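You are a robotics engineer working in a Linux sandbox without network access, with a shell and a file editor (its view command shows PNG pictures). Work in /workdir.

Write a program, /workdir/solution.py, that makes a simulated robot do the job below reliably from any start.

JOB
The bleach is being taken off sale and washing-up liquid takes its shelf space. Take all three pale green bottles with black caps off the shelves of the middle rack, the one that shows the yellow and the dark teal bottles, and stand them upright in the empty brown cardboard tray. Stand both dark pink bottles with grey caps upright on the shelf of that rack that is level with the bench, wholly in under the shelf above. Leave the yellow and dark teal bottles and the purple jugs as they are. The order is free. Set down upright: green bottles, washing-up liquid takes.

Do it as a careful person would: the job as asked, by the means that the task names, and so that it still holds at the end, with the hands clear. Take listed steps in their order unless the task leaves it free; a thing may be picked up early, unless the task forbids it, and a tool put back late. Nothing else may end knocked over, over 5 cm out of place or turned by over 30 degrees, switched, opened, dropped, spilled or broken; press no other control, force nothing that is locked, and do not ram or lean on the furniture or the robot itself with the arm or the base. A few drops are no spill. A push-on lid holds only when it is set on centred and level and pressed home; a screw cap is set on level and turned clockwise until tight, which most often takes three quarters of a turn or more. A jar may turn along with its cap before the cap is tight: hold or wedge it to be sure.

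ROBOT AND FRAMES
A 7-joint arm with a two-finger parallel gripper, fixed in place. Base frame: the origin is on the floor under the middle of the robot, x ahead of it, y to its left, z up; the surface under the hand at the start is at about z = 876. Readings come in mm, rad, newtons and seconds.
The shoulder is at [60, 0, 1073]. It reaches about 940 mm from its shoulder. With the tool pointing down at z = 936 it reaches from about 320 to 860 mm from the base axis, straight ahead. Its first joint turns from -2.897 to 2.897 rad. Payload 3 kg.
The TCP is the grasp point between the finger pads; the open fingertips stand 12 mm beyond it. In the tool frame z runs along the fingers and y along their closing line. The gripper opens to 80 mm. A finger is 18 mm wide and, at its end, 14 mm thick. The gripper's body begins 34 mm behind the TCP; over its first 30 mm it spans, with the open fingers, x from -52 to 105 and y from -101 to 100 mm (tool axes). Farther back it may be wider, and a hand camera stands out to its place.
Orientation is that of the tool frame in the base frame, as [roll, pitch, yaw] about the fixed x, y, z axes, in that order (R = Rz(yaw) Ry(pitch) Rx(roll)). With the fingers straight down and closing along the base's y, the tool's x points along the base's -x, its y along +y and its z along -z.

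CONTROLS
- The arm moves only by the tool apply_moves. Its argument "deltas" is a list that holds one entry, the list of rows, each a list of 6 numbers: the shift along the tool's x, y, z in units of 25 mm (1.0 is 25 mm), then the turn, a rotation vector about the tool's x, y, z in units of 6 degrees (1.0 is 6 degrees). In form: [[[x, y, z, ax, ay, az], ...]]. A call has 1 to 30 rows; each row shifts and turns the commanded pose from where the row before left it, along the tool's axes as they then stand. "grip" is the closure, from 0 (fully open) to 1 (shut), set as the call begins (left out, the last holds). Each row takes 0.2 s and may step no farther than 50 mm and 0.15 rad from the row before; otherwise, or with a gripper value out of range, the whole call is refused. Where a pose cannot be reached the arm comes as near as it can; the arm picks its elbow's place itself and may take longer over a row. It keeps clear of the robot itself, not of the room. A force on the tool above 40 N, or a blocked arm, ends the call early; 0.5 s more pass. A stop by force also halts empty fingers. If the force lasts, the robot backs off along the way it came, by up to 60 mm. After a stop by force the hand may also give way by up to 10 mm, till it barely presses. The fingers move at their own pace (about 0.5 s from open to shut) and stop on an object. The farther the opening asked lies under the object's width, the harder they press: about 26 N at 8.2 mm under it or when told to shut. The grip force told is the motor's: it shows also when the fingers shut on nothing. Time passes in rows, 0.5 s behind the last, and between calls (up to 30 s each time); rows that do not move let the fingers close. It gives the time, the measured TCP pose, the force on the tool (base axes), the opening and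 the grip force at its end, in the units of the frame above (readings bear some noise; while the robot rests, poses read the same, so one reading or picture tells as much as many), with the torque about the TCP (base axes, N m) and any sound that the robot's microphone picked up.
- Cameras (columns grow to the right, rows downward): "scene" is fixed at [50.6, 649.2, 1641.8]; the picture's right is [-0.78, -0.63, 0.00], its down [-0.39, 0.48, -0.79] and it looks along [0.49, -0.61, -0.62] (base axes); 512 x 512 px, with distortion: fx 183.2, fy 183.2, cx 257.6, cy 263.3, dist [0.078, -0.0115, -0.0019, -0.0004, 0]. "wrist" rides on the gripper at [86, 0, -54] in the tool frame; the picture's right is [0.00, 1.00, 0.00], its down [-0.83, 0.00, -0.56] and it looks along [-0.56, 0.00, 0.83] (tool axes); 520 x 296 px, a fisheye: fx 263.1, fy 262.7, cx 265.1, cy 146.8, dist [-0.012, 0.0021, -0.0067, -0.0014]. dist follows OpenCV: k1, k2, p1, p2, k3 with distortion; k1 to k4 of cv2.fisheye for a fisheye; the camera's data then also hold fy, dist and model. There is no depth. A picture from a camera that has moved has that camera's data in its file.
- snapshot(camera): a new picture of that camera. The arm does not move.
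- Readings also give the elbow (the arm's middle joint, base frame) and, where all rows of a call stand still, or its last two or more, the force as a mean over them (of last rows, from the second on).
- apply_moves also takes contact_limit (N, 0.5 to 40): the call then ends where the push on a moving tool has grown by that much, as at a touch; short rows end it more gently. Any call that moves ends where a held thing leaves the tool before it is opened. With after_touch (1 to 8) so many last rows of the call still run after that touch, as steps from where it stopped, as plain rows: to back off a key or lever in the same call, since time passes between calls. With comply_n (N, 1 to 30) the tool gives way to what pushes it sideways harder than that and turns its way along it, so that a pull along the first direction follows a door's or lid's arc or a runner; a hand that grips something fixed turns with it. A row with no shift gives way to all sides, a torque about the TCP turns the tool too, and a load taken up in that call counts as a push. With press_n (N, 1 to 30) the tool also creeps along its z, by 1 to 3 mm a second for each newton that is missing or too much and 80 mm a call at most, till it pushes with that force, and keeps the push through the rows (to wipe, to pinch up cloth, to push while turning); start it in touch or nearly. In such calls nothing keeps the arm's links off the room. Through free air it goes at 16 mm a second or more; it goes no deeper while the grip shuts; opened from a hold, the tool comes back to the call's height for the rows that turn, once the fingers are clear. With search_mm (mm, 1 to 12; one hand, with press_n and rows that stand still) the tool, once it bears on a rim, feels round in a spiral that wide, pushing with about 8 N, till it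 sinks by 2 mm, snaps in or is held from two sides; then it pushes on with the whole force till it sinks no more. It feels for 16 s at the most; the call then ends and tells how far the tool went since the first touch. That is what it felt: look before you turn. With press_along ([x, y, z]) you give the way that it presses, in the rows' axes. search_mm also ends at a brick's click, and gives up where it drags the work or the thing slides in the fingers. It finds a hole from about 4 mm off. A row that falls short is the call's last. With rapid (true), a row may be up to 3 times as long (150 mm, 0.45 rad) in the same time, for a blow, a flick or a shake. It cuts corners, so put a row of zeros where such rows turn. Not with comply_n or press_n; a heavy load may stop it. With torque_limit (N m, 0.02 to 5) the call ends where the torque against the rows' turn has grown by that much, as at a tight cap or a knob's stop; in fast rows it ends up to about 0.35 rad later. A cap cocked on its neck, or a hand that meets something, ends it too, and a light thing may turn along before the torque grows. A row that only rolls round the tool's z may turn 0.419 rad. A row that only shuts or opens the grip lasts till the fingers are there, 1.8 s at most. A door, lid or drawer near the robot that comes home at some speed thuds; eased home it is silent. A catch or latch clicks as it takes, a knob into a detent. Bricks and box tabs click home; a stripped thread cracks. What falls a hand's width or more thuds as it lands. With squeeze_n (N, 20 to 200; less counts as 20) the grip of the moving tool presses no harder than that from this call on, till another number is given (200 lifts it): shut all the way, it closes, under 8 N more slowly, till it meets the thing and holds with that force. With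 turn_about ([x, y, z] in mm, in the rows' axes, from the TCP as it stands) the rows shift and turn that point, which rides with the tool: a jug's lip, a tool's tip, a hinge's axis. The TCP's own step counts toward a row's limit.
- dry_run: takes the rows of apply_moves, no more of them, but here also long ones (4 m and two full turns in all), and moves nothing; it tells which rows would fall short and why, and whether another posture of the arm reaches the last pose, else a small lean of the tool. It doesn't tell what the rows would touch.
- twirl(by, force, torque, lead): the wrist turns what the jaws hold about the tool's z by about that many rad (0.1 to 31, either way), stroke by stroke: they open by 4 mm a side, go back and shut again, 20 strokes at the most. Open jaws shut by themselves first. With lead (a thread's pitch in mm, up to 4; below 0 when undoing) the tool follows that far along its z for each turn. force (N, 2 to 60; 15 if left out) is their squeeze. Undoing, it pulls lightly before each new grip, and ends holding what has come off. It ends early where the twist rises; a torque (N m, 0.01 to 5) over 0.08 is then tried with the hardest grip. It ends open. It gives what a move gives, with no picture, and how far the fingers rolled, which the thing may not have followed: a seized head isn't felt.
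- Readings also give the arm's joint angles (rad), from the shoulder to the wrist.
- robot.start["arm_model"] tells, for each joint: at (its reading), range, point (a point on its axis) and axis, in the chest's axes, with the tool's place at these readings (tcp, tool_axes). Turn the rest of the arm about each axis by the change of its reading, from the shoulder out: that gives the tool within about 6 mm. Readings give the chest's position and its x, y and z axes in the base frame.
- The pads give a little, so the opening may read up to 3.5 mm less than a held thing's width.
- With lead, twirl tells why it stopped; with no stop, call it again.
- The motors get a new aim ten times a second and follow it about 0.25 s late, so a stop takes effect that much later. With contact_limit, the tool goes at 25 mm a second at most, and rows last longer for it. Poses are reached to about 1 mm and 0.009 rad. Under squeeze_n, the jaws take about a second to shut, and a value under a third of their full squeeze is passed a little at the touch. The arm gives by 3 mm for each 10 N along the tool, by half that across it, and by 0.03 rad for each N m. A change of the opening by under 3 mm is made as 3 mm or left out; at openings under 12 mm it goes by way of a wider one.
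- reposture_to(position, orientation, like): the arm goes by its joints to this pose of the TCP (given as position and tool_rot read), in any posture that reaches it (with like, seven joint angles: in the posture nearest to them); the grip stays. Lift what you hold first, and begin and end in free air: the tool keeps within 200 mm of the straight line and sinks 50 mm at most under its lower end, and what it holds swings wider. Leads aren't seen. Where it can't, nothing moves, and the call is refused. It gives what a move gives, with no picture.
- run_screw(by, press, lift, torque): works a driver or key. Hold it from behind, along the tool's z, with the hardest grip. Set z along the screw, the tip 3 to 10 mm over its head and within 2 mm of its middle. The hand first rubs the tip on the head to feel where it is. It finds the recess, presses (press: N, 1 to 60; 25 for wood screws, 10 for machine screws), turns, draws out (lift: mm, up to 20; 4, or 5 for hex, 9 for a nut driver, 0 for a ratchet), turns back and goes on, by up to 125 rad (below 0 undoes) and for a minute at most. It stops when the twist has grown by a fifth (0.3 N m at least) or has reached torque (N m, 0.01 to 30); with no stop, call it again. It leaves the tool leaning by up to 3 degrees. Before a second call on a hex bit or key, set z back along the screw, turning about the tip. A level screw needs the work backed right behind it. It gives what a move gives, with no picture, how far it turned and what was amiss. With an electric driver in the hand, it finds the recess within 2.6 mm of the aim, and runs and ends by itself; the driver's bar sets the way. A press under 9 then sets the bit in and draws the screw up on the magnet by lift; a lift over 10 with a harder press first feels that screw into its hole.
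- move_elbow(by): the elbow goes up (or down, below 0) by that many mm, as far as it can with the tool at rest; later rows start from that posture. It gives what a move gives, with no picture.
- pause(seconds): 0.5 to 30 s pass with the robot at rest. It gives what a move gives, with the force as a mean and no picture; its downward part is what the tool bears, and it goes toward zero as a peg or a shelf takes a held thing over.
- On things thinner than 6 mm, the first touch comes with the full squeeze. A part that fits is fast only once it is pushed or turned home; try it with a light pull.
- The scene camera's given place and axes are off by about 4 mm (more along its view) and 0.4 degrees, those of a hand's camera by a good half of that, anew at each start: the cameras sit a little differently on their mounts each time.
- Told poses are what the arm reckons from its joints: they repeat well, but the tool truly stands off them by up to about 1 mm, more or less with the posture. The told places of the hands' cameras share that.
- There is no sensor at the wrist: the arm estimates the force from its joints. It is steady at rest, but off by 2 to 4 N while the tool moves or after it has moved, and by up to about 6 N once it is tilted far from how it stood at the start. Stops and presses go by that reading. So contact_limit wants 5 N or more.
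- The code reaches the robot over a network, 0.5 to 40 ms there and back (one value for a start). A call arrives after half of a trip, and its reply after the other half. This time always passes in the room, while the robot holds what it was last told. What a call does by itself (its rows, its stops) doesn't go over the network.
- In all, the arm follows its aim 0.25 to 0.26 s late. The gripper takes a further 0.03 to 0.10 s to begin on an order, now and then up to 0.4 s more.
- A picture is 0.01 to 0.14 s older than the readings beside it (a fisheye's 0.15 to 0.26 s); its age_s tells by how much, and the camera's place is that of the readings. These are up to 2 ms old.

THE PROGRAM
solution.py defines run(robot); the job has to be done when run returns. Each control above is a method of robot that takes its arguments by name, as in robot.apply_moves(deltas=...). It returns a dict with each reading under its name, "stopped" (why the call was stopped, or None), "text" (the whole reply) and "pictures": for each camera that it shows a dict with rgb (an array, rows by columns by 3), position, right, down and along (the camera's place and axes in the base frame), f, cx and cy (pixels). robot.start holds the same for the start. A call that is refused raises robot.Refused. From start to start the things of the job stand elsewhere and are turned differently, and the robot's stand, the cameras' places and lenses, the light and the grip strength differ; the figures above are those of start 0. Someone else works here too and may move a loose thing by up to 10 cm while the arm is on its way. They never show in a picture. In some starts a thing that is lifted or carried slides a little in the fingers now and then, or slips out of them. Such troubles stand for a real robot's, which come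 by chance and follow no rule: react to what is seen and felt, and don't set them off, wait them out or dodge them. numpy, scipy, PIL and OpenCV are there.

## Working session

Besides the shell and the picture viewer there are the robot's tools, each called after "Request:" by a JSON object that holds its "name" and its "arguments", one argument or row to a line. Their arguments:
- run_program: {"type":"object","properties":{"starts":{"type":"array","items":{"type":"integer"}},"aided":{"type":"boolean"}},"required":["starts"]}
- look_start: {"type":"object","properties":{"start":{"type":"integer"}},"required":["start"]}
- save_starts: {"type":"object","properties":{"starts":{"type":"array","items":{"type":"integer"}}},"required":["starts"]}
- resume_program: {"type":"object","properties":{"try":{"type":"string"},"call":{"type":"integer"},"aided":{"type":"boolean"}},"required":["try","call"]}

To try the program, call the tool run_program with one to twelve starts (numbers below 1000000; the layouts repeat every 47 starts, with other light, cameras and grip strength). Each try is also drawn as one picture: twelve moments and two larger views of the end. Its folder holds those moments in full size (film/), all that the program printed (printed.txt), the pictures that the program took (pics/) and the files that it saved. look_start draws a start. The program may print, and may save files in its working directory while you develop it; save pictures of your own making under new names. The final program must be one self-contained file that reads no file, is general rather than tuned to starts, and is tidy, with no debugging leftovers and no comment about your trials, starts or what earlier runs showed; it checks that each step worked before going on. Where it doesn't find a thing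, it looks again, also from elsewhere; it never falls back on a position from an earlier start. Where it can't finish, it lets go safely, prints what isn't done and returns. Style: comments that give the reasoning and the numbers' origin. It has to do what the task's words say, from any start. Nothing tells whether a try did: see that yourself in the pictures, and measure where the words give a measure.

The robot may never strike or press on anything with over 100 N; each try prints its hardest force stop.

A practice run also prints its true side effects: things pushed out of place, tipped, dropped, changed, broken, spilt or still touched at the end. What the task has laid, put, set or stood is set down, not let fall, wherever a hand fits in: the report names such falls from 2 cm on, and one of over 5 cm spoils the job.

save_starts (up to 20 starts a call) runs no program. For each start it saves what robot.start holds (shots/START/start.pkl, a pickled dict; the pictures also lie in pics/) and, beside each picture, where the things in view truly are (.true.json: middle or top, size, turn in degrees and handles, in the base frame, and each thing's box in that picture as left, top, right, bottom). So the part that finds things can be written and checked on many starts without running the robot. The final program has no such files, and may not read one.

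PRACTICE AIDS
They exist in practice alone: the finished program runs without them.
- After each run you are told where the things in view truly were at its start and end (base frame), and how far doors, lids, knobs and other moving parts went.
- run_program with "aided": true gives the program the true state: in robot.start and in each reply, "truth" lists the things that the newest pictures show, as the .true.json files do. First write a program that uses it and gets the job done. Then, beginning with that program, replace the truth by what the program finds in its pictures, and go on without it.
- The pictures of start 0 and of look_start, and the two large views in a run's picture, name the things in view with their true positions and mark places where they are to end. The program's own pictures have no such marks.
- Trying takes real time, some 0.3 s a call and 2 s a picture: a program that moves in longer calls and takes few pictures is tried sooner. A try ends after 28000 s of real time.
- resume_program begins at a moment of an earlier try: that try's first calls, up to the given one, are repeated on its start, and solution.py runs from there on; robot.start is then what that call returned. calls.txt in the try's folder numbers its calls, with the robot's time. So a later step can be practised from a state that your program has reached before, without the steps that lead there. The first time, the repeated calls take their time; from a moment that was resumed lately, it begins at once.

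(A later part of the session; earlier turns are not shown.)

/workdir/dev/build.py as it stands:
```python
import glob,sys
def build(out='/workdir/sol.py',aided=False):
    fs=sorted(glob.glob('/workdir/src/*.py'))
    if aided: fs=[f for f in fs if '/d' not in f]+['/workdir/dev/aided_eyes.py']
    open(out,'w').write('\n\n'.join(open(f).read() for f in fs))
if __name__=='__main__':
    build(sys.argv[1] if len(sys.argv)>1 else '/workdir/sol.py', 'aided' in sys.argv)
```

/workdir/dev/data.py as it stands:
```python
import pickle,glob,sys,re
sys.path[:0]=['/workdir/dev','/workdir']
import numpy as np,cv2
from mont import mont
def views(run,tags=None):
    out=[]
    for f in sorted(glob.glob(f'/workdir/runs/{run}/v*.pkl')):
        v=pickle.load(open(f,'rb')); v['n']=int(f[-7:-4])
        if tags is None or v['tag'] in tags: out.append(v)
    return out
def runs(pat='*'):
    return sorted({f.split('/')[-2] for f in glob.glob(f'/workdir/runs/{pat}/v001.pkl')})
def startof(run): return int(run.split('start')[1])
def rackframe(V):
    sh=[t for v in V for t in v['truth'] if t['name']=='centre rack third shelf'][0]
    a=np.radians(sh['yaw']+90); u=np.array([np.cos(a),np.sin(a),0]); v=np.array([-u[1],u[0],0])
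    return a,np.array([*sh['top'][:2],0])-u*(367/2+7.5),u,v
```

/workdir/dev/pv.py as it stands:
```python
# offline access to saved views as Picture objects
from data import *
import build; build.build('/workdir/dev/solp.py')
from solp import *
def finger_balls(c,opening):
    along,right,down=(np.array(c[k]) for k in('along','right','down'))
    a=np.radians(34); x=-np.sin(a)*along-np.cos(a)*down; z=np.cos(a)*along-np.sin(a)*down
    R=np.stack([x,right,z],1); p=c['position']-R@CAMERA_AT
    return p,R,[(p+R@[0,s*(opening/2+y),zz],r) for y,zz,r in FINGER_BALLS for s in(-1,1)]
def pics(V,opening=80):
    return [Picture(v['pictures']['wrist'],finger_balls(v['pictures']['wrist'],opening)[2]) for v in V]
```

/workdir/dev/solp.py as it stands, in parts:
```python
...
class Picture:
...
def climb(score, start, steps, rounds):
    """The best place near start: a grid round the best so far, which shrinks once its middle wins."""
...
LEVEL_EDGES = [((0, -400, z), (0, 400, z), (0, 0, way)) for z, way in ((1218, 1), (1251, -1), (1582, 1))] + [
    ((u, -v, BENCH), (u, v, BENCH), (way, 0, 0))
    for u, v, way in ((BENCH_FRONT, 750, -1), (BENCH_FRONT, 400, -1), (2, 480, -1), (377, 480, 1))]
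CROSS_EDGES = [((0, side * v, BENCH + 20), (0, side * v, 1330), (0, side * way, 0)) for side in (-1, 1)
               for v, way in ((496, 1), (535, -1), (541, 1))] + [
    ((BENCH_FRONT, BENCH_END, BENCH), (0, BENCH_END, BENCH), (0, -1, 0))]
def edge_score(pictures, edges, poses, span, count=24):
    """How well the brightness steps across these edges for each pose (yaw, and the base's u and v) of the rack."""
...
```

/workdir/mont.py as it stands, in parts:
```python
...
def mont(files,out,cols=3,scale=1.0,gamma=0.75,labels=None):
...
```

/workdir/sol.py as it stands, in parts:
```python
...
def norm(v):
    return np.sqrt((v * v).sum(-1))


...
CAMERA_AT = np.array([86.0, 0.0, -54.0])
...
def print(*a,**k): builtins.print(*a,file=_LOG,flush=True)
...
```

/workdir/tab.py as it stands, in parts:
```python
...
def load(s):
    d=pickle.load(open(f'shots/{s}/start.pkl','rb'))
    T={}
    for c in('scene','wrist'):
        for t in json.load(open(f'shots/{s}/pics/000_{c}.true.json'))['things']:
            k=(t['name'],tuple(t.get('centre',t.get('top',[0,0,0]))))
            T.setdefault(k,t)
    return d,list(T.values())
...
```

Request:
{"name": "run_program", "arguments": {
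  "starts": [2,8,11,12,15,16,17,19,21,23,27,36],
  "aided": true
}}

```text
start 2: the program ran to its end; ended at 45 s after 30 calls; force stops 0; side effects: none; picture: runs/012_start2/film.png
truly, at the start (base frame, mm): bleach bottle middle [754.0, 530.0, 976.0], turned -83.0 degrees; tray top [95.0, 544.0, 880.0], turned -147.0 degrees; bleach bottle middle [472.0, 815.0, 976.0], turned 138.0 degrees; bleach bottle middle [407.0, 658.0, 1350.0], turned -110.0 degrees; washing-up liquid bottle middle [437.0, 331.0, 982.0], turned -85.0 degrees; centre rack third shelf top [385.0, 829.0, 876.0], turned -45.0 degrees; washing-up liquid bottle middle [17.0, 830.0, 982.0], turned -146.0 degrees; price card middle [473.0, 470.0, 1583.0], turned -45.0 degrees; floor cleaner cap middle [535.0, 495.0, 1489.0], turned -53.0 degrees; floor cleaner jug middle [538.0, 491.0, 1371.0], turned -53.0 degrees; price card middle [545.0, 397.0, 1215.0], turned -45.0 degrees; washing-up liquid cap middle [437.0, 331.0, 1084.0], turned -85.0 degrees; lavender washing powder box middle [532.0, 462.0, 1713.0], turned -45.0 degrees
truly, at the end (base frame, mm): bleach bottle middle [754.0, 530.0, 976.0], turned -83.0 degrees; bleach bottle middle [472.0, 815.0, 976.0], turned 138.0 degrees; bleach bottle middle [407.0, 658.0, 1350.0], turned -110.0 degrees; washing-up liquid bottle middle [437.0, 331.0, 982.0], turned -85.0 degrees; centre rack third shelf top [385.0, 829.0, 876.0], turned -45.0 degrees; washing-up liquid bottle middle [17.0, 830.0, 982.0], turned -146.0 degrees; price card middle [473.0, 470.0, 1583.0], turned -45.0 degrees; floor cleaner cap middle [535.0, 495.0, 1489.0], turned -53.0 degrees; floor cleaner jug middle [538.0, 491.0, 1371.0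], turned -53.0 degrees; lavender washing powder box middle [532.0, 462.0, 1713.0], turned -45.0 degrees; bleach cap middle [407.0, 658.0, 1446.0], turned -110.0 degrees; lemon washing powder box middle [418.0, 573.0, 1713.0], turned -44.0 degrees; price card middle [545.0, 397.0, 1215.0], turned -45.0 degrees; lemon washing powder box middle [310.0, 684.0, 1713.0], turned -45.0 degrees; washing-up liquid cap middle [437.0, 331.0, 1084.0], turned -85.0 degrees; floor cleaner jug middle [686.0, 636.0, 1371.0], turned -49.0 degrees
truly, parts that move: spray bottle trigger turns from 0 (shut) to 20 (open) degrees: -0 at the start, -0 to -0 on the way, -0 at the end

start 8: the program ran to its end; ended at 67 s after 45 calls; force stops 0; side effects: none; picture: runs/012_start8/film.png
truly, at the start (base frame, mm): bleach bottle middle [826.0, -322.0, 976.0], turned 173.0 degrees; tray top [441.0, 222.0, 880.0], turned 61.0 degrees; bleach bottle middle [870.0, 59.0, 976.0], turned 5.0 degrees; bleach bottle middle [678.0, 122.0, 1350.0], turned 65.0 degrees; washing-up liquid bottle middle [285.0, -417.0, 982.0], turned -166.0 degrees; centre rack third shelf top [808.0, 165.0, 876.0], turned -90.0 degrees; washing-up liquid bottle middle [312.0, 618.0, 982.0], turned 143.0 degrees; price card middle [616.0, -152.0, 1583.0], turned -90.0 degrees; floor cleaner cap middle [678.0, -178.0, 1489.0], turned -98.0 degrees; floor cleaner jug middle [677.0, -183.0, 1371.0], turned -98.0 degrees; bleach cap middle [678.0, 122.0, 1446.0], turned 65.0 degrees; lemon washing powder box middle [651.0, -40.0, 1713.0], turned -89.0 degrees; price card middle [616.0, -255.0, 1215.0], turned -90.0 degrees; lavender washing powder box middle [653.0, -200.0, 1713.0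], turned -90.0 degrees; lemon washing powder box middle [653.0, 114.0, 1713.0], turned -90.0 degrees; bathroom cleaner cap middle [681.0, 266.0, 1475.0], turned -88.0 degrees
truly, at the end (base frame, mm): bleach bottle middle [826.0, -322.0, 976.0], turned 173.0 degrees; tray top [441.0, 222.0, 880.0], turned 61.0 degrees; bleach bottle middle [870.0, 59.0, 976.0], turned 5.0 degrees; bleach bottle middle [678.0, 122.0, 1350.0], turned 65.0 degrees; washing-up liquid bottle middle [285.0, -417.0, 982.0], turned -166.0 degrees; centre rack third shelf top [808.0, 165.0, 876.0], turned -90.0 degrees; washing-up liquid bottle middle [312.0, 618.0, 982.0], turned 143.0 degrees; price card middle [616.0, -152.0, 1583.0], turned -90.0 degrees; floor cleaner cap middle [678.0, -178.0, 1489.0], turned -98.0 degrees; floor cleaner jug middle [677.0, -183.0, 1371.0], turned -98.0 degrees; lavender washing powder box middle [653.0, -200.0, 1713.0], turned -90.0 degrees; lemon washing powder box middle [651.0, -40.0, 1713.0], turned -89.0 degrees; price card middle [616.0, -255.0, 1215.0], turned -90.0 degrees; bleach cap middle [678.0, 122.0, 1446.0], turned 65.0 degrees; lemon washing powder box middle [653.0, 114.0, 1713.0], turned -90.0 degrees; floor cleaner cap middle [885.0, -180.0, 1489.0], turned -94.0 degrees
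truly, parts that move: spray bottle trigger turns from 0 (shut) to 20 (open) degrees: -0 at the start, -0 to -0 on the way, -0 at the end

start 11: the program ran to its end; ended at 44 s after 30 calls; force stops 0; side effects: none; picture: runs/012_start11/film.png
truly, at the start (base frame, mm): bleach bottle middle [835.0, -86.0, 976.0], turned 26.0 degrees; tray top [479.0, 325.0, 880.0], turned 58.0 degrees; bleach bottle middle [823.0, 221.0, 976.0], turned 147.0 degrees; bleach bottle middle [656.0, 175.0, 1350.0], turned -3.0 degrees; washing-up liquid bottle middle [431.0, 62.0, 982.0], turned 171.0 degrees; centre rack third shelf top [809.0, 264.0, 876.0], turned -90.0 degrees; washing-up liquid bottle middle [254.0, 607.0, 982.0], turned -28.0 degrees; bleach cap middle [656.0, 175.0, 1446.0], turned -3.0 degrees; washing-up liquid cap middle [431.0, 62.0, 1084.0], turned 171.0 degrees; bathroom cleaner cap middle [681.0, 366.0, 1475.0], turned -88.0 degrees; price card middle [616.0, -52.0, 1583.0], turned -90.0 degrees
truly, at the end (base frame, mm): bleach bottle middle [835.0, -86.0, 976.0], turned 26.0 degrees; tray top [479.0, 325.0, 880.0], turned 58.0 degrees; bleach bottle middle [823.0, 221.0, 976.0], turned 147.0 degrees; bleach bottle middle [656.0, 175.0, 1350.0], turned -3.0 degrees; washing-up liquid bottle middle [431.0, 62.0, 982.0], turned 171.0 degrees; centre rack third shelf top [809.0, 264.0, 876.0], turned -90.0 degrees; washing-up liquid bottle middle [254.0, 607.0, 982.0], turned -28.0 degrees; price card middle [616.0, -52.0, 1583.0], turned -90.0 degrees; floor cleaner cap middle [678.0, -78.0, 1489.0], turned -98.0 degrees; floor cleaner jug middle [677.0, -84.0, 1371.0], turned -98.0 degrees; lavender washing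 powder box middle [653.0, -100.0, 1713.0], turned -91.0 degrees; bleach cap middle [656.0, 175.0, 1446.0], turned -3.0 degrees; lemon washing powder box middle [651.0, 60.0, 1713.0], turned -89.0 degrees; price card middle [616.0, -155.0, 1215.0], turned -90.0 degrees; lemon washing powder box middle [653.0, 214.0, 1713.0], turned -90.0 degrees; floor cleaner cap middle [885.0, -80.0, 1489.0], turned -94.0 degrees
truly, parts that move: spray bottle trigger turns from 0 (shut) to 20 (open) degrees: -0 at the start, -0 to -0 on the way, -0 at the end

start 12: the program ran to its end; ended at 69 s after 45 calls; force stops 0; side effects: none; picture: runs/012_start12/film.png
truly, at the start (base frame, mm): bleach bottle middle [793.0, -39.0, 976.0], turned 116.0 degrees; tray top [389.0, 222.0, 880.0], turned 34.0 degrees; bleach bottle middle [846.0, 155.0, 976.0], turned -12.0 degrees; bleach bottle middle [720.0, 285.0, 1350.0], turned 121.0 degrees; washing-up liquid bottle middle [280.0, -241.0, 982.0], turned 141.0 degrees; centre rack third shelf top [759.0, 215.0, 876.0], turned -90.0 degrees; washing-up liquid bottle middle [260.0, 543.0, 982.0], turned -22.0 degrees; price card middle [566.0, -102.0, 1583.0], turned -90.0 degrees; floor cleaner cap middle [628.0, -128.0, 1489.0], turned -98.0 degrees; floor cleaner jug middle [627.0, -133.0, 1371.0], turned -98.0 degrees; lemon washing powder box middle [601.0, 10.0, 1713.0], turned -89.0 degrees; price card middle [566.0, -205.0, 1215.0], turned -90.0 degrees; lavender washing powder box middle [603.0, -150.0, 1713.0], turned -90.0 degrees; lemon washing powder box middle [603.0, 164.0, 1713.0], turned -90.0 degrees; bathroom cleaner cap middle [631.0, 316.0, 1475.0], turned -88.0 degrees; bathroom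 cleaner bottle middle [631.0, 316.0, 1363.0], turned -88.0 degrees
truly, at the end (base frame, mm): bleach bottle middle [793.0, -39.0, 976.0], turned 116.0 degrees; tray top [389.0, 222.0, 880.0], turned 34.0 degrees; bleach bottle middle [846.0, 155.0, 976.0], turned -12.0 degrees; bleach bottle middle [720.0, 285.0, 1350.0], turned 121.0 degrees; washing-up liquid bottle middle [280.0, -241.0, 982.0], turned 141.0 degrees; centre rack third shelf top [759.0, 215.0, 876.0], turned -90.0 degrees; washing-up liquid bottle middle [260.0, 543.0, 982.0], turned -22.0 degrees; price card middle [566.0, -102.0, 1583.0], turned -90.0 degrees; floor cleaner cap middle [628.0, -128.0, 1489.0], turned -98.0 degrees; floor cleaner jug middle [627.0, -133.0, 1371.0], turned -98.0 degrees; lavender washing powder box middle [603.0, -150.0, 1713.0], turned -90.0 degrees; lemon washing powder box middle [601.0, 10.0, 1713.0], turned -89.0 degrees; price card middle [566.0, -205.0, 1215.0], turned -90.0 degrees; lemon washing powder box middle [603.0, 164.0, 1713.0], turned -90.0 degrees; floor cleaner cap middle [835.0, -130.0, 1489.0], turned -94.0 degrees; floor cleaner jug middle [835.0, -135.0, 1371.0], turned -94.0 degrees
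truly, parts that move: spray bottle trigger turns from 0 (shut) to 20 (open) degrees: -0 at the start, -0 to -0 on the way, -0 at the end

start 15: the program ran to its end; ended at 62 s after 41 calls; force stops 0; side effects: none; picture: runs/012_start15/film.png
truly, at the start (base frame, mm): bleach bottle middle [742.0, 531.0, 976.0], turned 161.0 degrees; tray top [432.0, 135.0, 880.0], turned 130.0 degrees; bleach bottle middle [600.0, 632.0, 976.0], turned 72.0 degrees; bleach bottle middle [621.0, 402.0, 1350.0], turned 54.0 degrees; washing-up liquid bottle middle [759.0, 50.0, 982.0], turned -33.0 degrees; centre rack third shelf top [597.0, 618.0, 876.0], turned -45.0 degrees; washing-up liquid bottle middle [47.0, 525.0, 982.0], turned 137.0 degrees; price card middle [308.0, 635.0, 1583.0], turned -45.0 degrees; washing-up liquid cap middle [47.0, 525.0, 1084.0], turned 137.0 degrees; toilet cleaner cap middle [316.0, 705.0, 1444.0], turned -48.0 degrees
truly, at the end (base frame, mm): bleach bottle middle [742.0, 531.0, 976.0], turned 161.0 degrees; tray top [432.0, 135.0, 880.0], turned 130.0 degrees; bleach bottle middle [600.0, 632.0, 976.0], turned 72.0 degrees; bleach bottle middle [621.0, 402.0, 1350.0], turned 54.0 degrees; washing-up liquid bottle middle [759.0, 50.0, 982.0], turned -33.0 degrees; centre rack third shelf top [597.0, 618.0, 876.0], turned -45.0 degrees; washing-up liquid bottle middle [47.0, 525.0, 982.0], turned 137.0 degrees; price card middle [685.0, 258.0, 1583.0], turned -45.0 degrees; floor cleaner cap middle [747.0, 283.0, 1489.0], turned -53.0 degrees; floor cleaner jug middle [750.0, 279.0, 1371.0], turned -53.0 degrees; bleach cap middle [621.0, 402.0, 1446.0], turned 54.0 degrees; lavender washing powder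 box middle [744.0, 250.0, 1713.0], turned -45.0 degrees; lemon washing powder box middle [630.0, 362.0, 1713.0], turned -44.0 degrees; price card middle [757.0, 185.0, 1215.0], turned -45.0 degrees; lemon washing powder box middle [522.0, 472.0, 1713.0], turned -45.0 degrees; floor cleaner cap middle [894.0, 428.0, 1489.0], turned -49.0 degrees
truly, parts that move: spray bottle trigger turns from 0 (shut) to 20 (open) degrees: -0 at the start, -0 to -0 on the way, -0 at the end

start 16: the program ran to its end; ended at 65 s after 43 calls; force stops 0; side effects: none; picture: runs/012_start16/film.png
truly, at the start (base frame, mm): bleach bottle middle [526.0, -726.0, 976.0], turned 25.0 degrees; tray top [573.0, 30.0, 880.0], turned 58.0 degrees; bleach bottle middle [784.0, -301.0, 976.0], turned 68.0 degrees; bleach bottle middle [639.0, -344.0, 1350.0], turned 177.0 degrees; washing-up liquid bottle middle [287.0, -363.0, 982.0], turned -172.0 degrees; centre rack third shelf top [759.0, -314.0, 876.0], turned -135.0 degrees; washing-up liquid bottle middle [786.0, 394.0, 982.0], turned -152.0 degrees; bathroom cleaner cap middle [741.0, -152.0, 1475.0], turned -133.0 degrees
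truly, at the end (base frame, mm): bleach bottle middle [526.0, -726.0, 976.0], turned 25.0 degrees; tray top [573.0, 30.0, 880.0], turned 58.0 degrees; bleach bottle middle [784.0, -301.0, 976.0], turned 68.0 degrees; bleach bottle middle [639.0, -344.0, 1350.0], turned 177.0 degrees; washing-up liquid bottle middle [287.0, -363.0, 982.0], turned -172.0 degrees; centre rack third shelf top [759.0, -314.0, 876.0], turned -135.0 degrees; washing-up liquid bottle middle [786.0, 394.0, 982.0], turned -152.0 degrees; price card middle [399.0, -402.0, 1583.0], turned -135.0 degrees; floor cleaner cap middle [424.0, -464.0, 1489.0], turned -143.0 degrees; floor cleaner jug middle [420.0, -467.0, 1371.0], turned -143.0 degrees; lavender washing powder box middle [391.0, -462.0, 1713.0], turned -135.0 degrees; lemon washing powder box middle [503.0, -347.0, 1713.0], turned -134.0 degrees; price card middle [327.0, -474.0, 1215.0], turned -135.0 degrees; bleach cap middle [639.0, -344.0, 1446.0], turned 177.0 degrees; lemon washing powder box middle [613.0, -240.0, 1713.0], turned -135.0 degrees; floor cleaner cap middle [569.0, -612.0, 1489.0], turned -139.0 degrees
truly, parts that move: spray bottle trigger turns from 0 (shut) to 20 (open) degrees: -0 at the start, -0 to -0 on the way, -0 at the end

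start 17: the program ran to its end; ended at 55 s after 40 calls; force stops 0; side effects: none; picture: runs/012_start17/film.png
truly, at the start (base frame, mm): bleach bottle middle [898.0, -164.0, 976.0], turned 67.0 degrees; tray top [505.0, 73.0, 880.0], turned 141.0 degrees; bleach bottle middle [900.0, 198.0, 976.0], turned 172.0 degrees; bleach bottle middle [829.0, -206.0, 1350.0], turned 135.0 degrees; washing-up liquid bottle middle [418.0, -477.0, 982.0], turned 157.0 degrees; centre rack third shelf top [909.0, 15.0, 876.0], turned -90.0 degrees; washing-up liquid bottle middle [622.0, 337.0, 982.0], turned 152.0 degrees; price card middle [716.0, -302.0, 1583.0], turned -90.0 degrees; floor cleaner cap middle [778.0, -328.0, 1489.0], turned -98.0 degrees; lemon washing powder box middle [751.0, -190.0, 1713.0], turned -89.0 degrees; bleach cap middle [829.0, -206.0, 1446.0], turned 135.0 degrees; floor cleaner jug middle [777.0, -333.0, 1371.0], turned -98.0 degrees
truly, at the end (base frame, mm): bleach bottle middle [898.0, -164.0, 976.0], turned 67.0 degrees; tray top [505.0, 73.0, 880.0], turned 141.0 degrees; bleach bottle middle [900.0, 198.0, 976.0], turned 172.0 degrees; bleach bottle middle [829.0, -206.0, 1350.0], turned 135.0 degrees; washing-up liquid bottle middle [418.0, -477.0, 982.0], turned 157.0 degrees; centre rack third shelf top [909.0, 15.0, 876.0], turned -90.0 degrees; washing-up liquid bottle middle [622.0, 337.0, 982.0], turned 152.0 degrees; price card middle [716.0, -302.0, 1583.0], turned -90.0 degrees; floor cleaner cap middle [778.0, -328.0, 1489.0], turned -98.0 degrees; floor cleaner jug middle [777.0, -333.0, 1371.0], turned -98.0 degrees; bleach cap middle [829.0, -206.0, 1446.0], turned 135.0 degrees; lavender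 washing powder box middle [753.0, -350.0, 1713.0], turned -90.0 degrees; lemon washing powder box middle [751.0, -190.0, 1713.0], turned -89.0 degrees; price card middle [716.0, -405.0, 1215.0], turned -90.0 degrees; lemon washing powder box middle [753.0, -36.0, 1713.0], turned -90.0 degrees; floor cleaner cap middle [985.0, -330.0, 1489.0], turned -94.0 degrees
truly, parts that move: spray bottle trigger turns from 0 (shut) to 20 (open) degrees: -0 at the start, -0 to -0 on the way, -0 at the end

start 19: the program ran to its end; ended at 77 s after 48 calls; force stops 0; side effects: none; picture: runs/012_start19/film.png
truly, at the start (base frame, mm): bleach bottle middle [687.0, 524.0, 976.0], turned -169.0 degrees; tray top [214.0, 437.0, 880.0], turned 59.0 degrees; bleach bottle middle [566.0, 629.0, 976.0], turned -129.0 degrees; bleach bottle middle [667.0, 441.0, 1350.0], turned 114.0 degrees; washing-up liquid bottle middle [564.0, 136.0, 982.0], turned 115.0 degrees; centre rack third shelf top [561.0, 653.0, 876.0], turned -45.0 degrees; washing-up liquid bottle middle [122.0, 625.0, 982.0], turned -171.0 degrees; price card middle [273.0, 670.0, 1583.0], turned -45.0 degrees
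truly, at the end (base frame, mm): bleach bottle middle [687.0, 524.0, 976.0], turned -169.0 degrees; tray top [214.0, 437.0, 880.0], turned 59.0 degrees; bleach bottle middle [566.0, 629.0, 976.0], turned -129.0 degrees; bleach bottle middle [667.0, 441.0, 1350.0], turned 114.0 degrees; washing-up liquid bottle middle [564.0, 136.0, 982.0], turned 115.0 degrees; washing-up liquid bottle middle [122.0, 625.0, 982.0], turned -171.0 degrees; price card middle [649.0, 293.0, 1583.0], turned -45.0 degrees; floor cleaner cap middle [711.0, 318.0, 1489.0], turned -53.0 degrees; floor cleaner jug middle [715.0, 314.0, 1371.0], turned -53.0 degrees; bleach cap middle [667.0, 441.0, 1446.0], turned 114.0 degrees; lavender washing powder box middle [709.0, 285.0, 1713.0], turned -45.0 degrees; lemon washing powder box middle [595.0, 397.0, 1713.0], turned -44.0 degrees; price card middle [722.0, 220.0, 1215.0], turned -45.0 degrees; lemon washing powder box middle [487.0, 507.0, 1713.0], turned -45.0 degrees; floor cleaner cap middle [859.0, 463.0, 1489.0], turned -49.0 degrees; washing-up liquid cap middle [564.0, 136.0, 1084.0], turned 115.0 degrees
truly, parts that move: spray bottle trigger turns from 0 (shut) to 20 (open) degrees: -0 at the start, -0 to -0 on the way, -0 at the end

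start 21: the program ran to its end; ended at 63 s after 40 calls; force stops 0; side effects: none; picture: runs/012_start21/film.png
truly, at the start (base frame, mm): bleach bottle middle [766.0, 74.0, 976.0], turned -54.0 degrees; tray top [325.0, 435.0, 880.0], turned 61.0 degrees; bleach bottle middle [781.0, 481.0, 976.0], turned 37.0 degrees; bleach bottle middle [820.0, 393.0, 1350.0], turned -100.0 degrees; washing-up liquid bottle middle [463.0, 58.0, 982.0], turned -61.0 degrees; centre rack third shelf top [759.0, 415.0, 876.0], turned -90.0 degrees; washing-up liquid bottle middle [288.0, 868.0, 982.0], turned 62.0 degrees; floor cleaner jug middle [627.0, 67.0, 1371.0], turned -98.0 degrees; price card middle [566.0, -5.0, 1215.0], turned -90.0 degrees; washing-up liquid cap middle [463.0, 58.0, 1084.0], turned -61.0 degrees
truly, at the end (base frame, mm): bleach bottle middle [766.0, 74.0, 976.0], turned -54.0 degrees; tray top [325.0, 435.0, 880.0], turned 61.0 degrees; bleach bottle middle [781.0, 481.0, 976.0], turned 37.0 degrees; bleach bottle middle [820.0, 393.0, 1350.0], turned -100.0 degrees; washing-up liquid bottle middle [463.0, 58.0, 982.0], turned -61.0 degrees; centre rack third shelf top [759.0, 415.0, 876.0], turned -90.0 degrees; washing-up liquid bottle middle [288.0, 868.0, 982.0], turned 62.0 degrees; price card middle [566.0, 98.0, 1583.0], turned -90.0 degrees; floor cleaner cap middle [628.0, 72.0, 1489.0], turned -98.0 degrees; floor cleaner jug middle [627.0, 67.0, 1371.0], turned -98.0 degrees; lemon washing powder box middle [601.0, 210.0, 1713.0], turned -89.0 degrees; price card middle [566.0, -5.0, 1215.0], turned -90.0 degrees; lemon washing powder box middle [603.0, 364.0, 1713.0], turned -90.0 degrees; floor cleaner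 cap middle [835.0, 70.0, 1489.0], turned -94.0 degrees; washing-up liquid cap middle [463.0, 58.0, 1084.0], turned -61.0 degrees; floor cleaner jug middle [835.0, 65.0, 1371.0], turned -94.0 degrees
truly, parts that move: spray bottle trigger turns from 0 (shut) to 20 (open) degrees: -0 at the start, -0 to -0 on the way, -0 at the end

start 23: the program ran to its end; ended at 49 s after 35 calls; force stops 0; side effects: none; picture: runs/012_start23/film.png
truly, at the start (base frame, mm): bleach bottle middle [887.0, -95.0, 976.0], turned 101.0 degrees; tray top [394.0, 212.0, 880.0], turned -86.0 degrees; bleach bottle middle [758.0, 353.0, 976.0], turned -58.0 degrees; bleach bottle middle [680.0, 159.0, 1350.0], turned 173.0 degrees; washing-up liquid bottle middle [371.0, -199.0, 982.0], turned -87.0 degrees; centre rack third shelf top [759.0, 215.0, 876.0], turned -90.0 degrees; washing-up liquid bottle middle [343.0, 632.0, 982.0], turned 41.0 degrees; price card middle [566.0, -102.0, 1583.0], turned -90.0 degrees; floor cleaner cap middle [628.0, -128.0, 1489.0], turned -98.0 degrees; floor cleaner jug middle [627.0, -133.0, 1371.0], turned -98.0 degrees; price card middle [566.0, -205.0, 1215.0], turned -90.0 degrees; lavender washing powder box middle [603.0, -150.0, 1713.0], turned -90.0 degrees; lemon washing powder box middle [601.0, 10.0, 1713.0], turned -89.0 degrees; washing-up liquid cap middle [371.0, -199.0, 1084.0], turned -87.0 degrees; bleach cap middle [680.0, 159.0, 1446.0], turned 173.0 degrees; floor cleaner cap middle [835.0, -130.0, 1489.0], turned -94.0 degrees
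truly, at the end (base frame, mm): bleach bottle middle [887.0, -95.0, 976.0], turned 101.0 degrees; tray top [394.0, 212.0, 880.0], turned -86.0 degrees; bleach bottle middle [758.0, 353.0, 976.0], turned -58.0 degrees; bleach bottle middle [680.0, 159.0, 1350.0], turned 173.0 degrees; washing-up liquid bottle middle [371.0, -199.0, 982.0], turned -87.0 degrees; centre rack third shelf top [759.0, 215.0, 876.0], turned -90.0 degrees; washing-up liquid bottle middle [343.0, 632.0, 982.0], turned 41.0 degrees; price card middle [566.0, -102.0, 1583.0], turned -90.0 degrees; floor cleaner cap middle [628.0, -128.0, 1489.0], turned -98.0 degrees; floor cleaner jug middle [627.0, -133.0, 1371.0], turned -98.0 degrees; lavender washing powder box middle [603.0, -150.0, 1713.0], turned -90.0 degrees; lemon washing powder box middle [601.0, 10.0, 1713.0], turned -89.0 degrees; price card middle [566.0, -205.0, 1215.0], turned -90.0 degrees; bleach cap middle [680.0, 159.0, 1446.0], turned 173.0 degrees; lemon washing powder box middle [603.0, 164.0, 1713.0], turned -90.0 degrees; floor cleaner cap middle [835.0, -130.0, 1489.0], turned -94.0 degrees
truly, parts that move: spray bottle trigger turns from 0 (shut) to 20 (open) degrees: -0 at the start, -0 to -0 on the way, -0 at the end

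start 27: the program ran to its end; ended at 93 s after 57 calls; force stops 0; side effects: none; picture: runs/012_start27/film.png
truly, at the start (base frame, mm): bleach bottle middle [1002.0, 441.0, 976.0], turned 109.0 degrees; tray top [344.0, 401.0, 880.0], turned 153.0 degrees; bleach bottle middle [585.0, 639.0, 976.0], turned 46.0 degrees; bleach bottle middle [636.0, 619.0, 1350.0], turned 172.0 degrees; washing-up liquid bottle middle [842.0, 54.0, 982.0], turned 23.0 degrees; centre rack third shelf top [632.0, 653.0, 876.0], turned -45.0 degrees; washing-up liquid bottle middle [244.0, 668.0, 982.0], turned 108.0 degrees; sponge middle [598.0, 301.0, 892.0]; bleach tray middle [344.0, 401.0, 906.0], turned 153.0 degrees; floor cleaner cap middle [667.0, 460.0, 1115.0], turned -53.0 degrees; price card middle [793.0, 220.0, 1215.0], turned -45.0 degrees; floor cleaner jug middle [671.0, 455.0, 997.0], turned -53.0 degrees; floor cleaner jug middle [785.0, 314.0, 1371.0], turned -53.0 degrees; washing-up liquid cap middle [842.0, 54.0, 1084.0], turned 23.0 degrees
truly, at the end (base frame, mm): bleach bottle middle [1002.0, 441.0, 976.0], turned 109.0 degrees; tray top [344.0, 401.0, 880.0], turned 153.0 degrees; bleach bottle middle [585.0, 639.0, 976.0], turned 46.0 degrees; bleach bottle middle [636.0, 619.0, 1350.0], turned 172.0 degrees; washing-up liquid bottle middle [842.0, 54.0, 982.0], turned 23.0 degrees; centre rack third shelf top [632.0, 653.0, 876.0], turned -45.0 degrees; washing-up liquid bottle middle [244.0, 668.0, 982.0], turned 108.0 degrees; price card middle [720.0, 293.0, 1583.0], turned -45.0 degrees; floor cleaner cap middle [782.0, 318.0, 1489.0], turned -53.0 degrees; floor cleaner jug middle [785.0, 314.0, 1371.0],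 turned -53.0 degrees; lavender washing powder box middle [780.0, 285.0, 1713.0], turned -45.0 degrees; price card middle [793.0, 220.0, 1215.0], turned -45.0 degrees; lemon washing powder box middle [558.0, 507.0, 1713.0], turned -45.0 degrees; floor cleaner cap middle [930.0, 463.0, 1489.0], turned -49.0 degrees; floor cleaner jug middle [933.0, 459.0, 1371.0], turned -49.0 degrees; bleach cap middle [636.0, 619.0, 1446.0], turned 172.0 degrees
truly, parts that move: spray bottle trigger turns from 0 (shut) to 20 (open) degrees: -0 at the start, -0 to -0 on the way, -0 at the end

start 36: the program ran to its end; ended at 63 s after 50 calls; force stops 0; side effects: none; picture: runs/012_start36/film.png
truly, at the start (base frame, mm): bleach bottle middle [638.0, -658.0, 976.0], turned -40.0 degrees; tray top [463.0, -36.0, 880.0], turned 65.0 degrees; bleach bottle middle [653.0, -507.0, 976.0], turned 157.0 degrees; bleach bottle middle [747.0, -385.0, 1350.0], turned -86.0 degrees; washing-up liquid bottle middle [126.0, -455.0, 982.0], turned -94.0 degrees; centre rack third shelf top [759.0, -385.0, 876.0], turned -135.0 degrees; washing-up liquid bottle middle [812.0, 176.0, 982.0], turned -49.0 degrees; price card middle [399.0, -473.0, 1583.0], turned -135.0 degrees; floor cleaner cap middle [424.0, -535.0, 1489.0], turned -143.0 degrees; floor cleaner jug middle [420.0, -538.0, 1371.0], turned -143.0 degrees; price card middle [327.0, -545.0, 1215.0], turned -135.0 degrees; lavender washing powder box middle [391.0, -532.0, 1713.0], turned -135.0 degrees; lemon washing powder box middle [503.0, -418.0, 1713.0], turned -134.0 degrees; washing-up liquid cap middle [126.0, -455.0, 1084.0], turned -94.0 degrees
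truly, at the end (base frame, mm): bleach bottle middle [638.0, -658.0, 976.0], turned -40.0 degrees; tray top [463.0, -36.0, 880.0], turned 65.0 degrees; bleach bottle middle [653.0, -507.0, 976.0], turned 157.0 degrees; bleach bottle middle [747.0, -385.0, 1350.0], turned -86.0 degrees; washing-up liquid bottle middle [126.0, -455.0, 982.0], turned -94.0 degrees; centre rack third shelf top [759.0, -385.0, 876.0], turned -135.0 degrees; washing-up liquid bottle middle [812.0, 176.0, 982.0], turned -49.0 degrees; price card middle [399.0, -473.0, 1583.0], turned -135.0 degrees; floor cleaner cap middle [424.0, -535.0, 1489.0], turned -143.0 degrees; floor cleaner jug middle [420.0, -538.0, 1371.0], turned -143.0 degrees; lavender washing powder box middle [391.0, -532.0, 1713.0], turned -135.0 degrees; lemon washing powder box middle [503.0, -418.0, 1713.0], turned -134.0 degrees; price card middle [327.0, -545.0, 1215.0], turned -135.0 degrees; lemon washing powder box middle [613.0, -310.0, 1713.0], turned -135.0 degrees; floor cleaner cap middle [569.0, -682.0, 1489.0], turned -139.0 degrees; floor cleaner jug middle [565.0, -686.0, 1371.0], turned -139.0 degrees
truly, parts that move: spray bottle trigger turns from 0 (shut) to 20 (open) degrees: -0 at the start, -0 to -0 on the way, -0 at the end
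```

```bash
cd /workdir; cat > dev/t2.py <<'E'
from pv import *
import time
def fit(P):
    G=np.array(np.meshgrid(np.radians(np.arange(-90,90,.75)),np.arange(-900,-430,5.),[-100.],indexing='ij'))[...,0].transpose(1,2,0)
    s=np.array([edge_score(P,LEVEL_EDGES,g,7,12) for g in G.reshape(12,-1,3)]).reshape(G.shape[:2])
    pk=np.argwhere(s==ndimage.maximum_filter(s,3)); pk=pk[np.argsort(-s[tuple(pk.T)])[:12]]
    out=[]
    for g in G[tuple(pk.T)]:
        g,_=climb(lambda X:edge_score(P,LEVEL_EDGES,np.c_[X,0*X[:,0]-100],4,40),g[:2],[.007,3],2)
        G2=np.array([[*g,x] for x in np.arange(-533,533,3.)])
        s2=edge_score(P,CROSS_EDGES,G2,3,16)
        out.append(climb(lambda X:edge_score(P,LEVEL_EDGES+CROSS_EDGES,X,3,40),G2[s2.argmax()],[.005,3,3],2))
    return out
for run in runs():
    V=views(run); a,o,u,v=rackframe(V); tp=np.array([a,-o@u,-o@v]); new=run[:3]=='012'
    P=pics(V[:15 if new else 14]); t=time.time()
    out=fit(P[:8 if new else 7]); i=np.argmax([s for _,s in out]); b,s=out[i]
    other=max([s for g,s in out if (abs(g-b)>[.04,20,20]).any()],default=0)
    b2,sc=climb(lambda X:edge_score(P,LEVEL_EDGES+CROSS_EDGES,X,2.5,60),b,[.005,3,3],3)
    k=np.array([57.3,1,1])
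    print(run,i,((b-tp)*k).round(1),round(s),round(other),'all',((b2-tp)*k).round(1),round(time.time()-t,1))
E
export OMP_NUM_THREADS=1; python3 dev/t2.py
```

```text
010_start3 0 [0.2 1.1 3.8] 512 219 all [ 0.2 -0.4  3.8] 1.5
010_start7 2 [-0.3  3.  -4. ] 379 194 all [-0.1  0.8 -2.5] 1.5
010_start9 8 [-0.1  0.   1. ] 502 196 all [0.  0.  1.8] 1.4
011_start0 0 [-0.7  1.5 -6. ] 618 291 all [-0.4  1.5 -2.2] 1.5
011_start1 2 [-0.1  1.7  3.9] 494 135 all [ 0.  -2.   3.9] 1.6
011_start10 0 [ 0.1 -2.   2. ] 530 222 all [-0.1 -2.8 -0.2] 1.5
011_start13 0 [ -0.4   1.4 -10.3] 435 206 all [0.2 2.2 3.2] 1.4
011_start14 0 [-0.3  4.9 -8.9] 299 156 all [-0.1  4.9 -1.4] 1.4
011_start4 10 [-0.4 -0.3 -2.2] 460 335 all [-0.4  2.7 -5.2] 1.4
011_start5 0 [-0.5  4.9 -8.9] 509 384 all [-0.4  3.4 -5.9] 1.4
011_start6 0 [ 0.1  2.  -0.5] 569 224 all [0.1 2.  0.2] 1.3
012_start11 0 [-0.3  2.5  1. ] 459 259 all [-0.4  4.8 -3.5] 1.6
012_start12 3 [-0.3 -0.5 -3. ] 524 288 all [-0.2 -0.5 -2.2] 1.6
012_start15 0 [-0.3  1.1 -2.2] 371 137 all [-0.3  1.1 -2.2] 1.5
012_start16 0 [-0.3  3.2 -2.3] 551 217 all [-0.   4.  -0.1] 1.5
012_start17 0 [-0.8  1.5 -5. ] 534 274 all [-0.8  2.2 -5. ] 1.6
012_start19 0 [-0.6  5.4 -8.9] 393 274 all [-0.5  3.2 -7.4] 1.7
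012_start2 2 [-0.3 -0.6 -4.5] 407 158 all [-0.1  0.2 -2.3] 1.6
012_start21 0 [ 0.1 -1.   6.5] 440 262 all [ 0.3 -0.2  6.5] 1.6
012_start23 0 [-0.4  2.5 -4.5] 556 349 all [-0.2  3.2 -2.2] 1.6
012_start27 2 [-0.  -0.9  0.8] 356 213 all [ 0.1 -2.4  2.3] 1.5
012_start36 0 [0.  1.4 4.5] 465 325 all [0.1 4.4 2.2] 1.5
012_start8 3 [-0.1 -1.5  2.5] 491 175 all [ 0.  -2.2  4. ] 1.5
```

```bash
cd /workdir; cat > dev/t4.py <<'E'
from pv import *
ims=[]
for run in runs('012*')[:8]:
    V=views(run,['look']); S=np.array([v['pictures']['wrist']['rgb'] for v in V]).astype(np.float32)
    c=V[0]['pictures']['wrist']; print(run,c['f'],c['cx'],c['cy'],c['dist'])
    m=np.median(S,0); m=(255*(m/255)**.5).astype(np.uint8)[195:,60:470,::-1]
    ims.append(cv2.resize(m,None,fx=1.9,fy=1.9,interpolation=cv2.INTER_CUBIC))
mont(ims,'pics/t.png',2,1,1)
E
export OMP_NUM_THREADS=1; python3 dev/t4.py
```

```text
012_start11 263.1 265.1 146.8 [-0.012   0.0021 -0.0067 -0.0014]
012_start12 263.1 265.1 146.8 [-0.012   0.0021 -0.0067 -0.0014]
012_start15 263.1 265.1 146.8 [-0.012   0.0021 -0.0067 -0.0014]
012_start16 263.1 265.1 146.8 [-0.012   0.0021 -0.0067 -0.0014]
012_start17 263.1 265.1 146.8 [-0.012   0.0021 -0.0067 -0.0014]
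012_start19 263.1 265.1 146.8 [-0.012   0.0021 -0.0067 -0.0014]
012_start2 263.1 265.1 146.8 [-0.012   0.0021 -0.0067 -0.0014]
012_start21 263.1 265.1 146.8 [-0.012   0.0021 -0.0067 -0.0014]
```

View /workdir/pics/t.png

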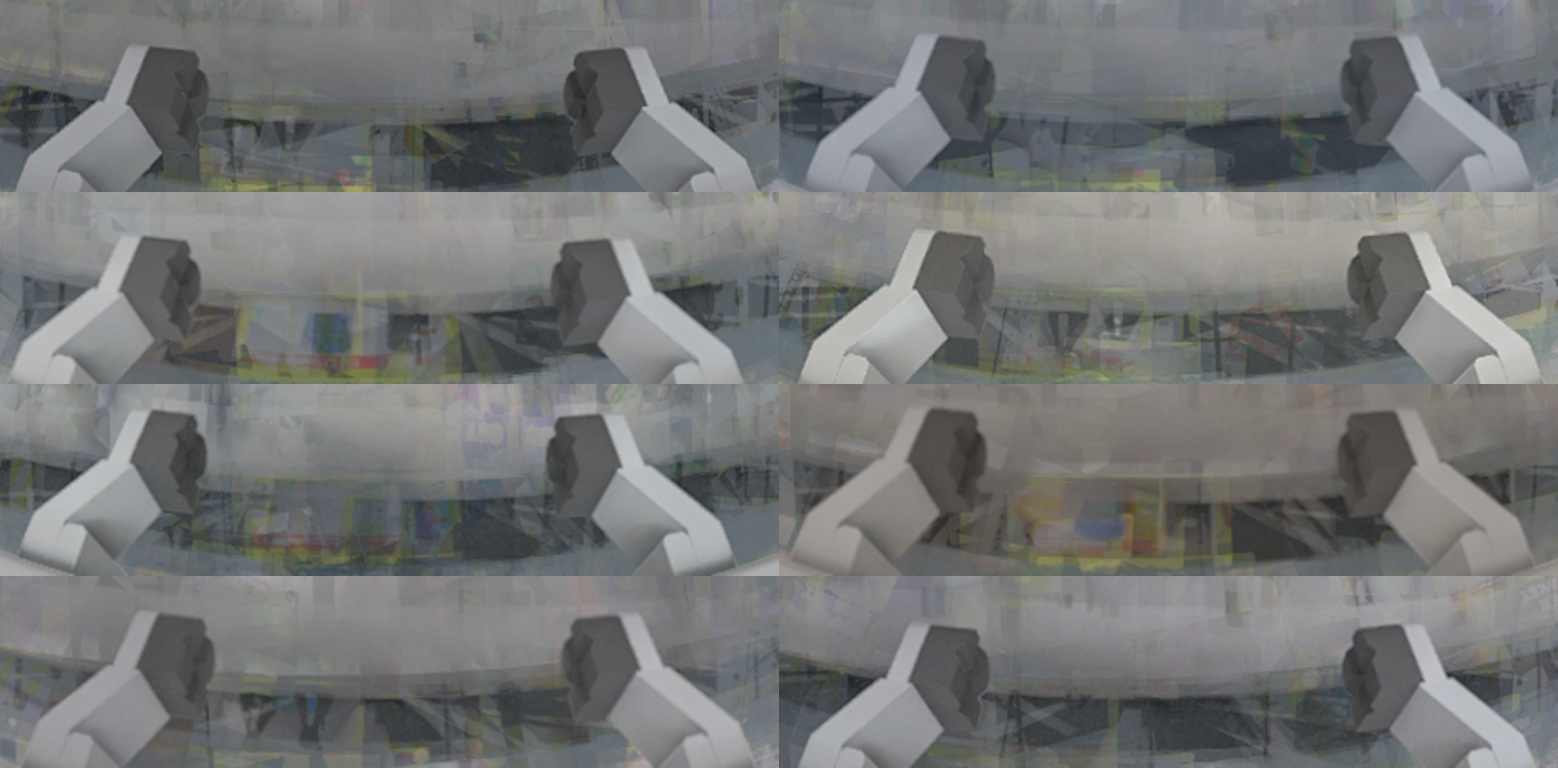

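```bash
cd /workdir; cat > dev/t5.py <<'E'
from pv import *
import pickle
M=[];
for run in runs():
    V=views(run,['look'])[:13]; S=np.array([v['pictures']['wrist']['rgb'] for v in V]).astype(np.float32)
    M.append(np.log(S+4).mean((0,3)))
d=pickle.load(open('shots/0/start.pkl','rb')); c=d['pictures']['wrist']; R=Rot.from_euler('xyz',d['tool_rot']).as_matrix()
print((np.array([c['right'],c['down'],c['along']])@R).round(4),(np.array(c['position'])-d['position'])@R)
CA=np.array([[0,1,0],[-np.cos(np.radians(34)),0,-np.sin(np.radians(34))],[-np.sin(np.radians(34)),0,np.cos(np.radians(34))]])
c=dict(c,position=CAMERA_AT,right=CA[0],down=CA[1],along=CA[2]); p=Picture(c,[])
def lines(L):
    # find the two inner edges of each finger, as lines in pixels
    out=[]
    for sgn,x0 in((1,0),(-1,1)):
        A=np.array([[141,46],[128,103],[161,153]])/1.9+[60,195]
        if sgn<0: A[:,0]=530-A[:,0]
        def sc(X):
            tot=0
            for a,b in((0,1),(1,2)):
                e=A[b]-A[a]; n=np.array([e[1],-e[0]])/norm(e)*sgn
                pts=A[a]+np.linspace(.1,.9,20)[:,None]*e+X[:,None]
                f=lambda q:cv2.remap(L,q[...,0].astype('f4'),q[...,1].astype('f4'),cv2.INTER_CUBIC)
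                tot=tot+(f(pts-1.2*n)-f(pts+1.2*n)).mean(1)
            return tot
        G=np.indices((25,25)).reshape(2,-1).T-12.; g=G[sc(G).argmax()]
        g,s=climb(sc,g,[.5,.5],3); out.append(A+g)
    return np.array(out)
O=np.array([lines(m.astype('f4')) for m in M]); print(O.mean(0).round(1),O.std(0)[:,0].round(1))
for A in O.mean(0):
    r=np.array([cv2.remap(p.rays,np.float32([[x]]),np.float32([[y]]),1)[0,0] for x,y in A]); print((CAMERA_AT+r*((9-86)/r[:,:1])).round(1))
E
export OMP_NUM_THREADS=1; python3 dev/t5.py
```

```text
[[-1.600e-03  1.000e+00  0.000e+00]
 [-8.263e-01 -1.300e-03 -5.634e-01]
 [-5.634e-01 -9.000e-04  8.263e-01]] [ 85.30897805  -0.66702285 -54.52910548]
[[[138.5 214. ]
  [131.7 244. ]
  [149.  270.3]]

 [[388.7 215. ]
  [395.6 245. ]
  [378.2 271.3]]] [[3.7 4.7]
 [3.8 4.7]]
[[  9.  -52.   10.7]
 [  9.  -49.6  -4.6]
 [  9.  -39.2 -14.6]]
[[  9.   50.4  10.3]
 [  9.   48.2  -4.8]
 [  9.   38.  -14.8]]
```

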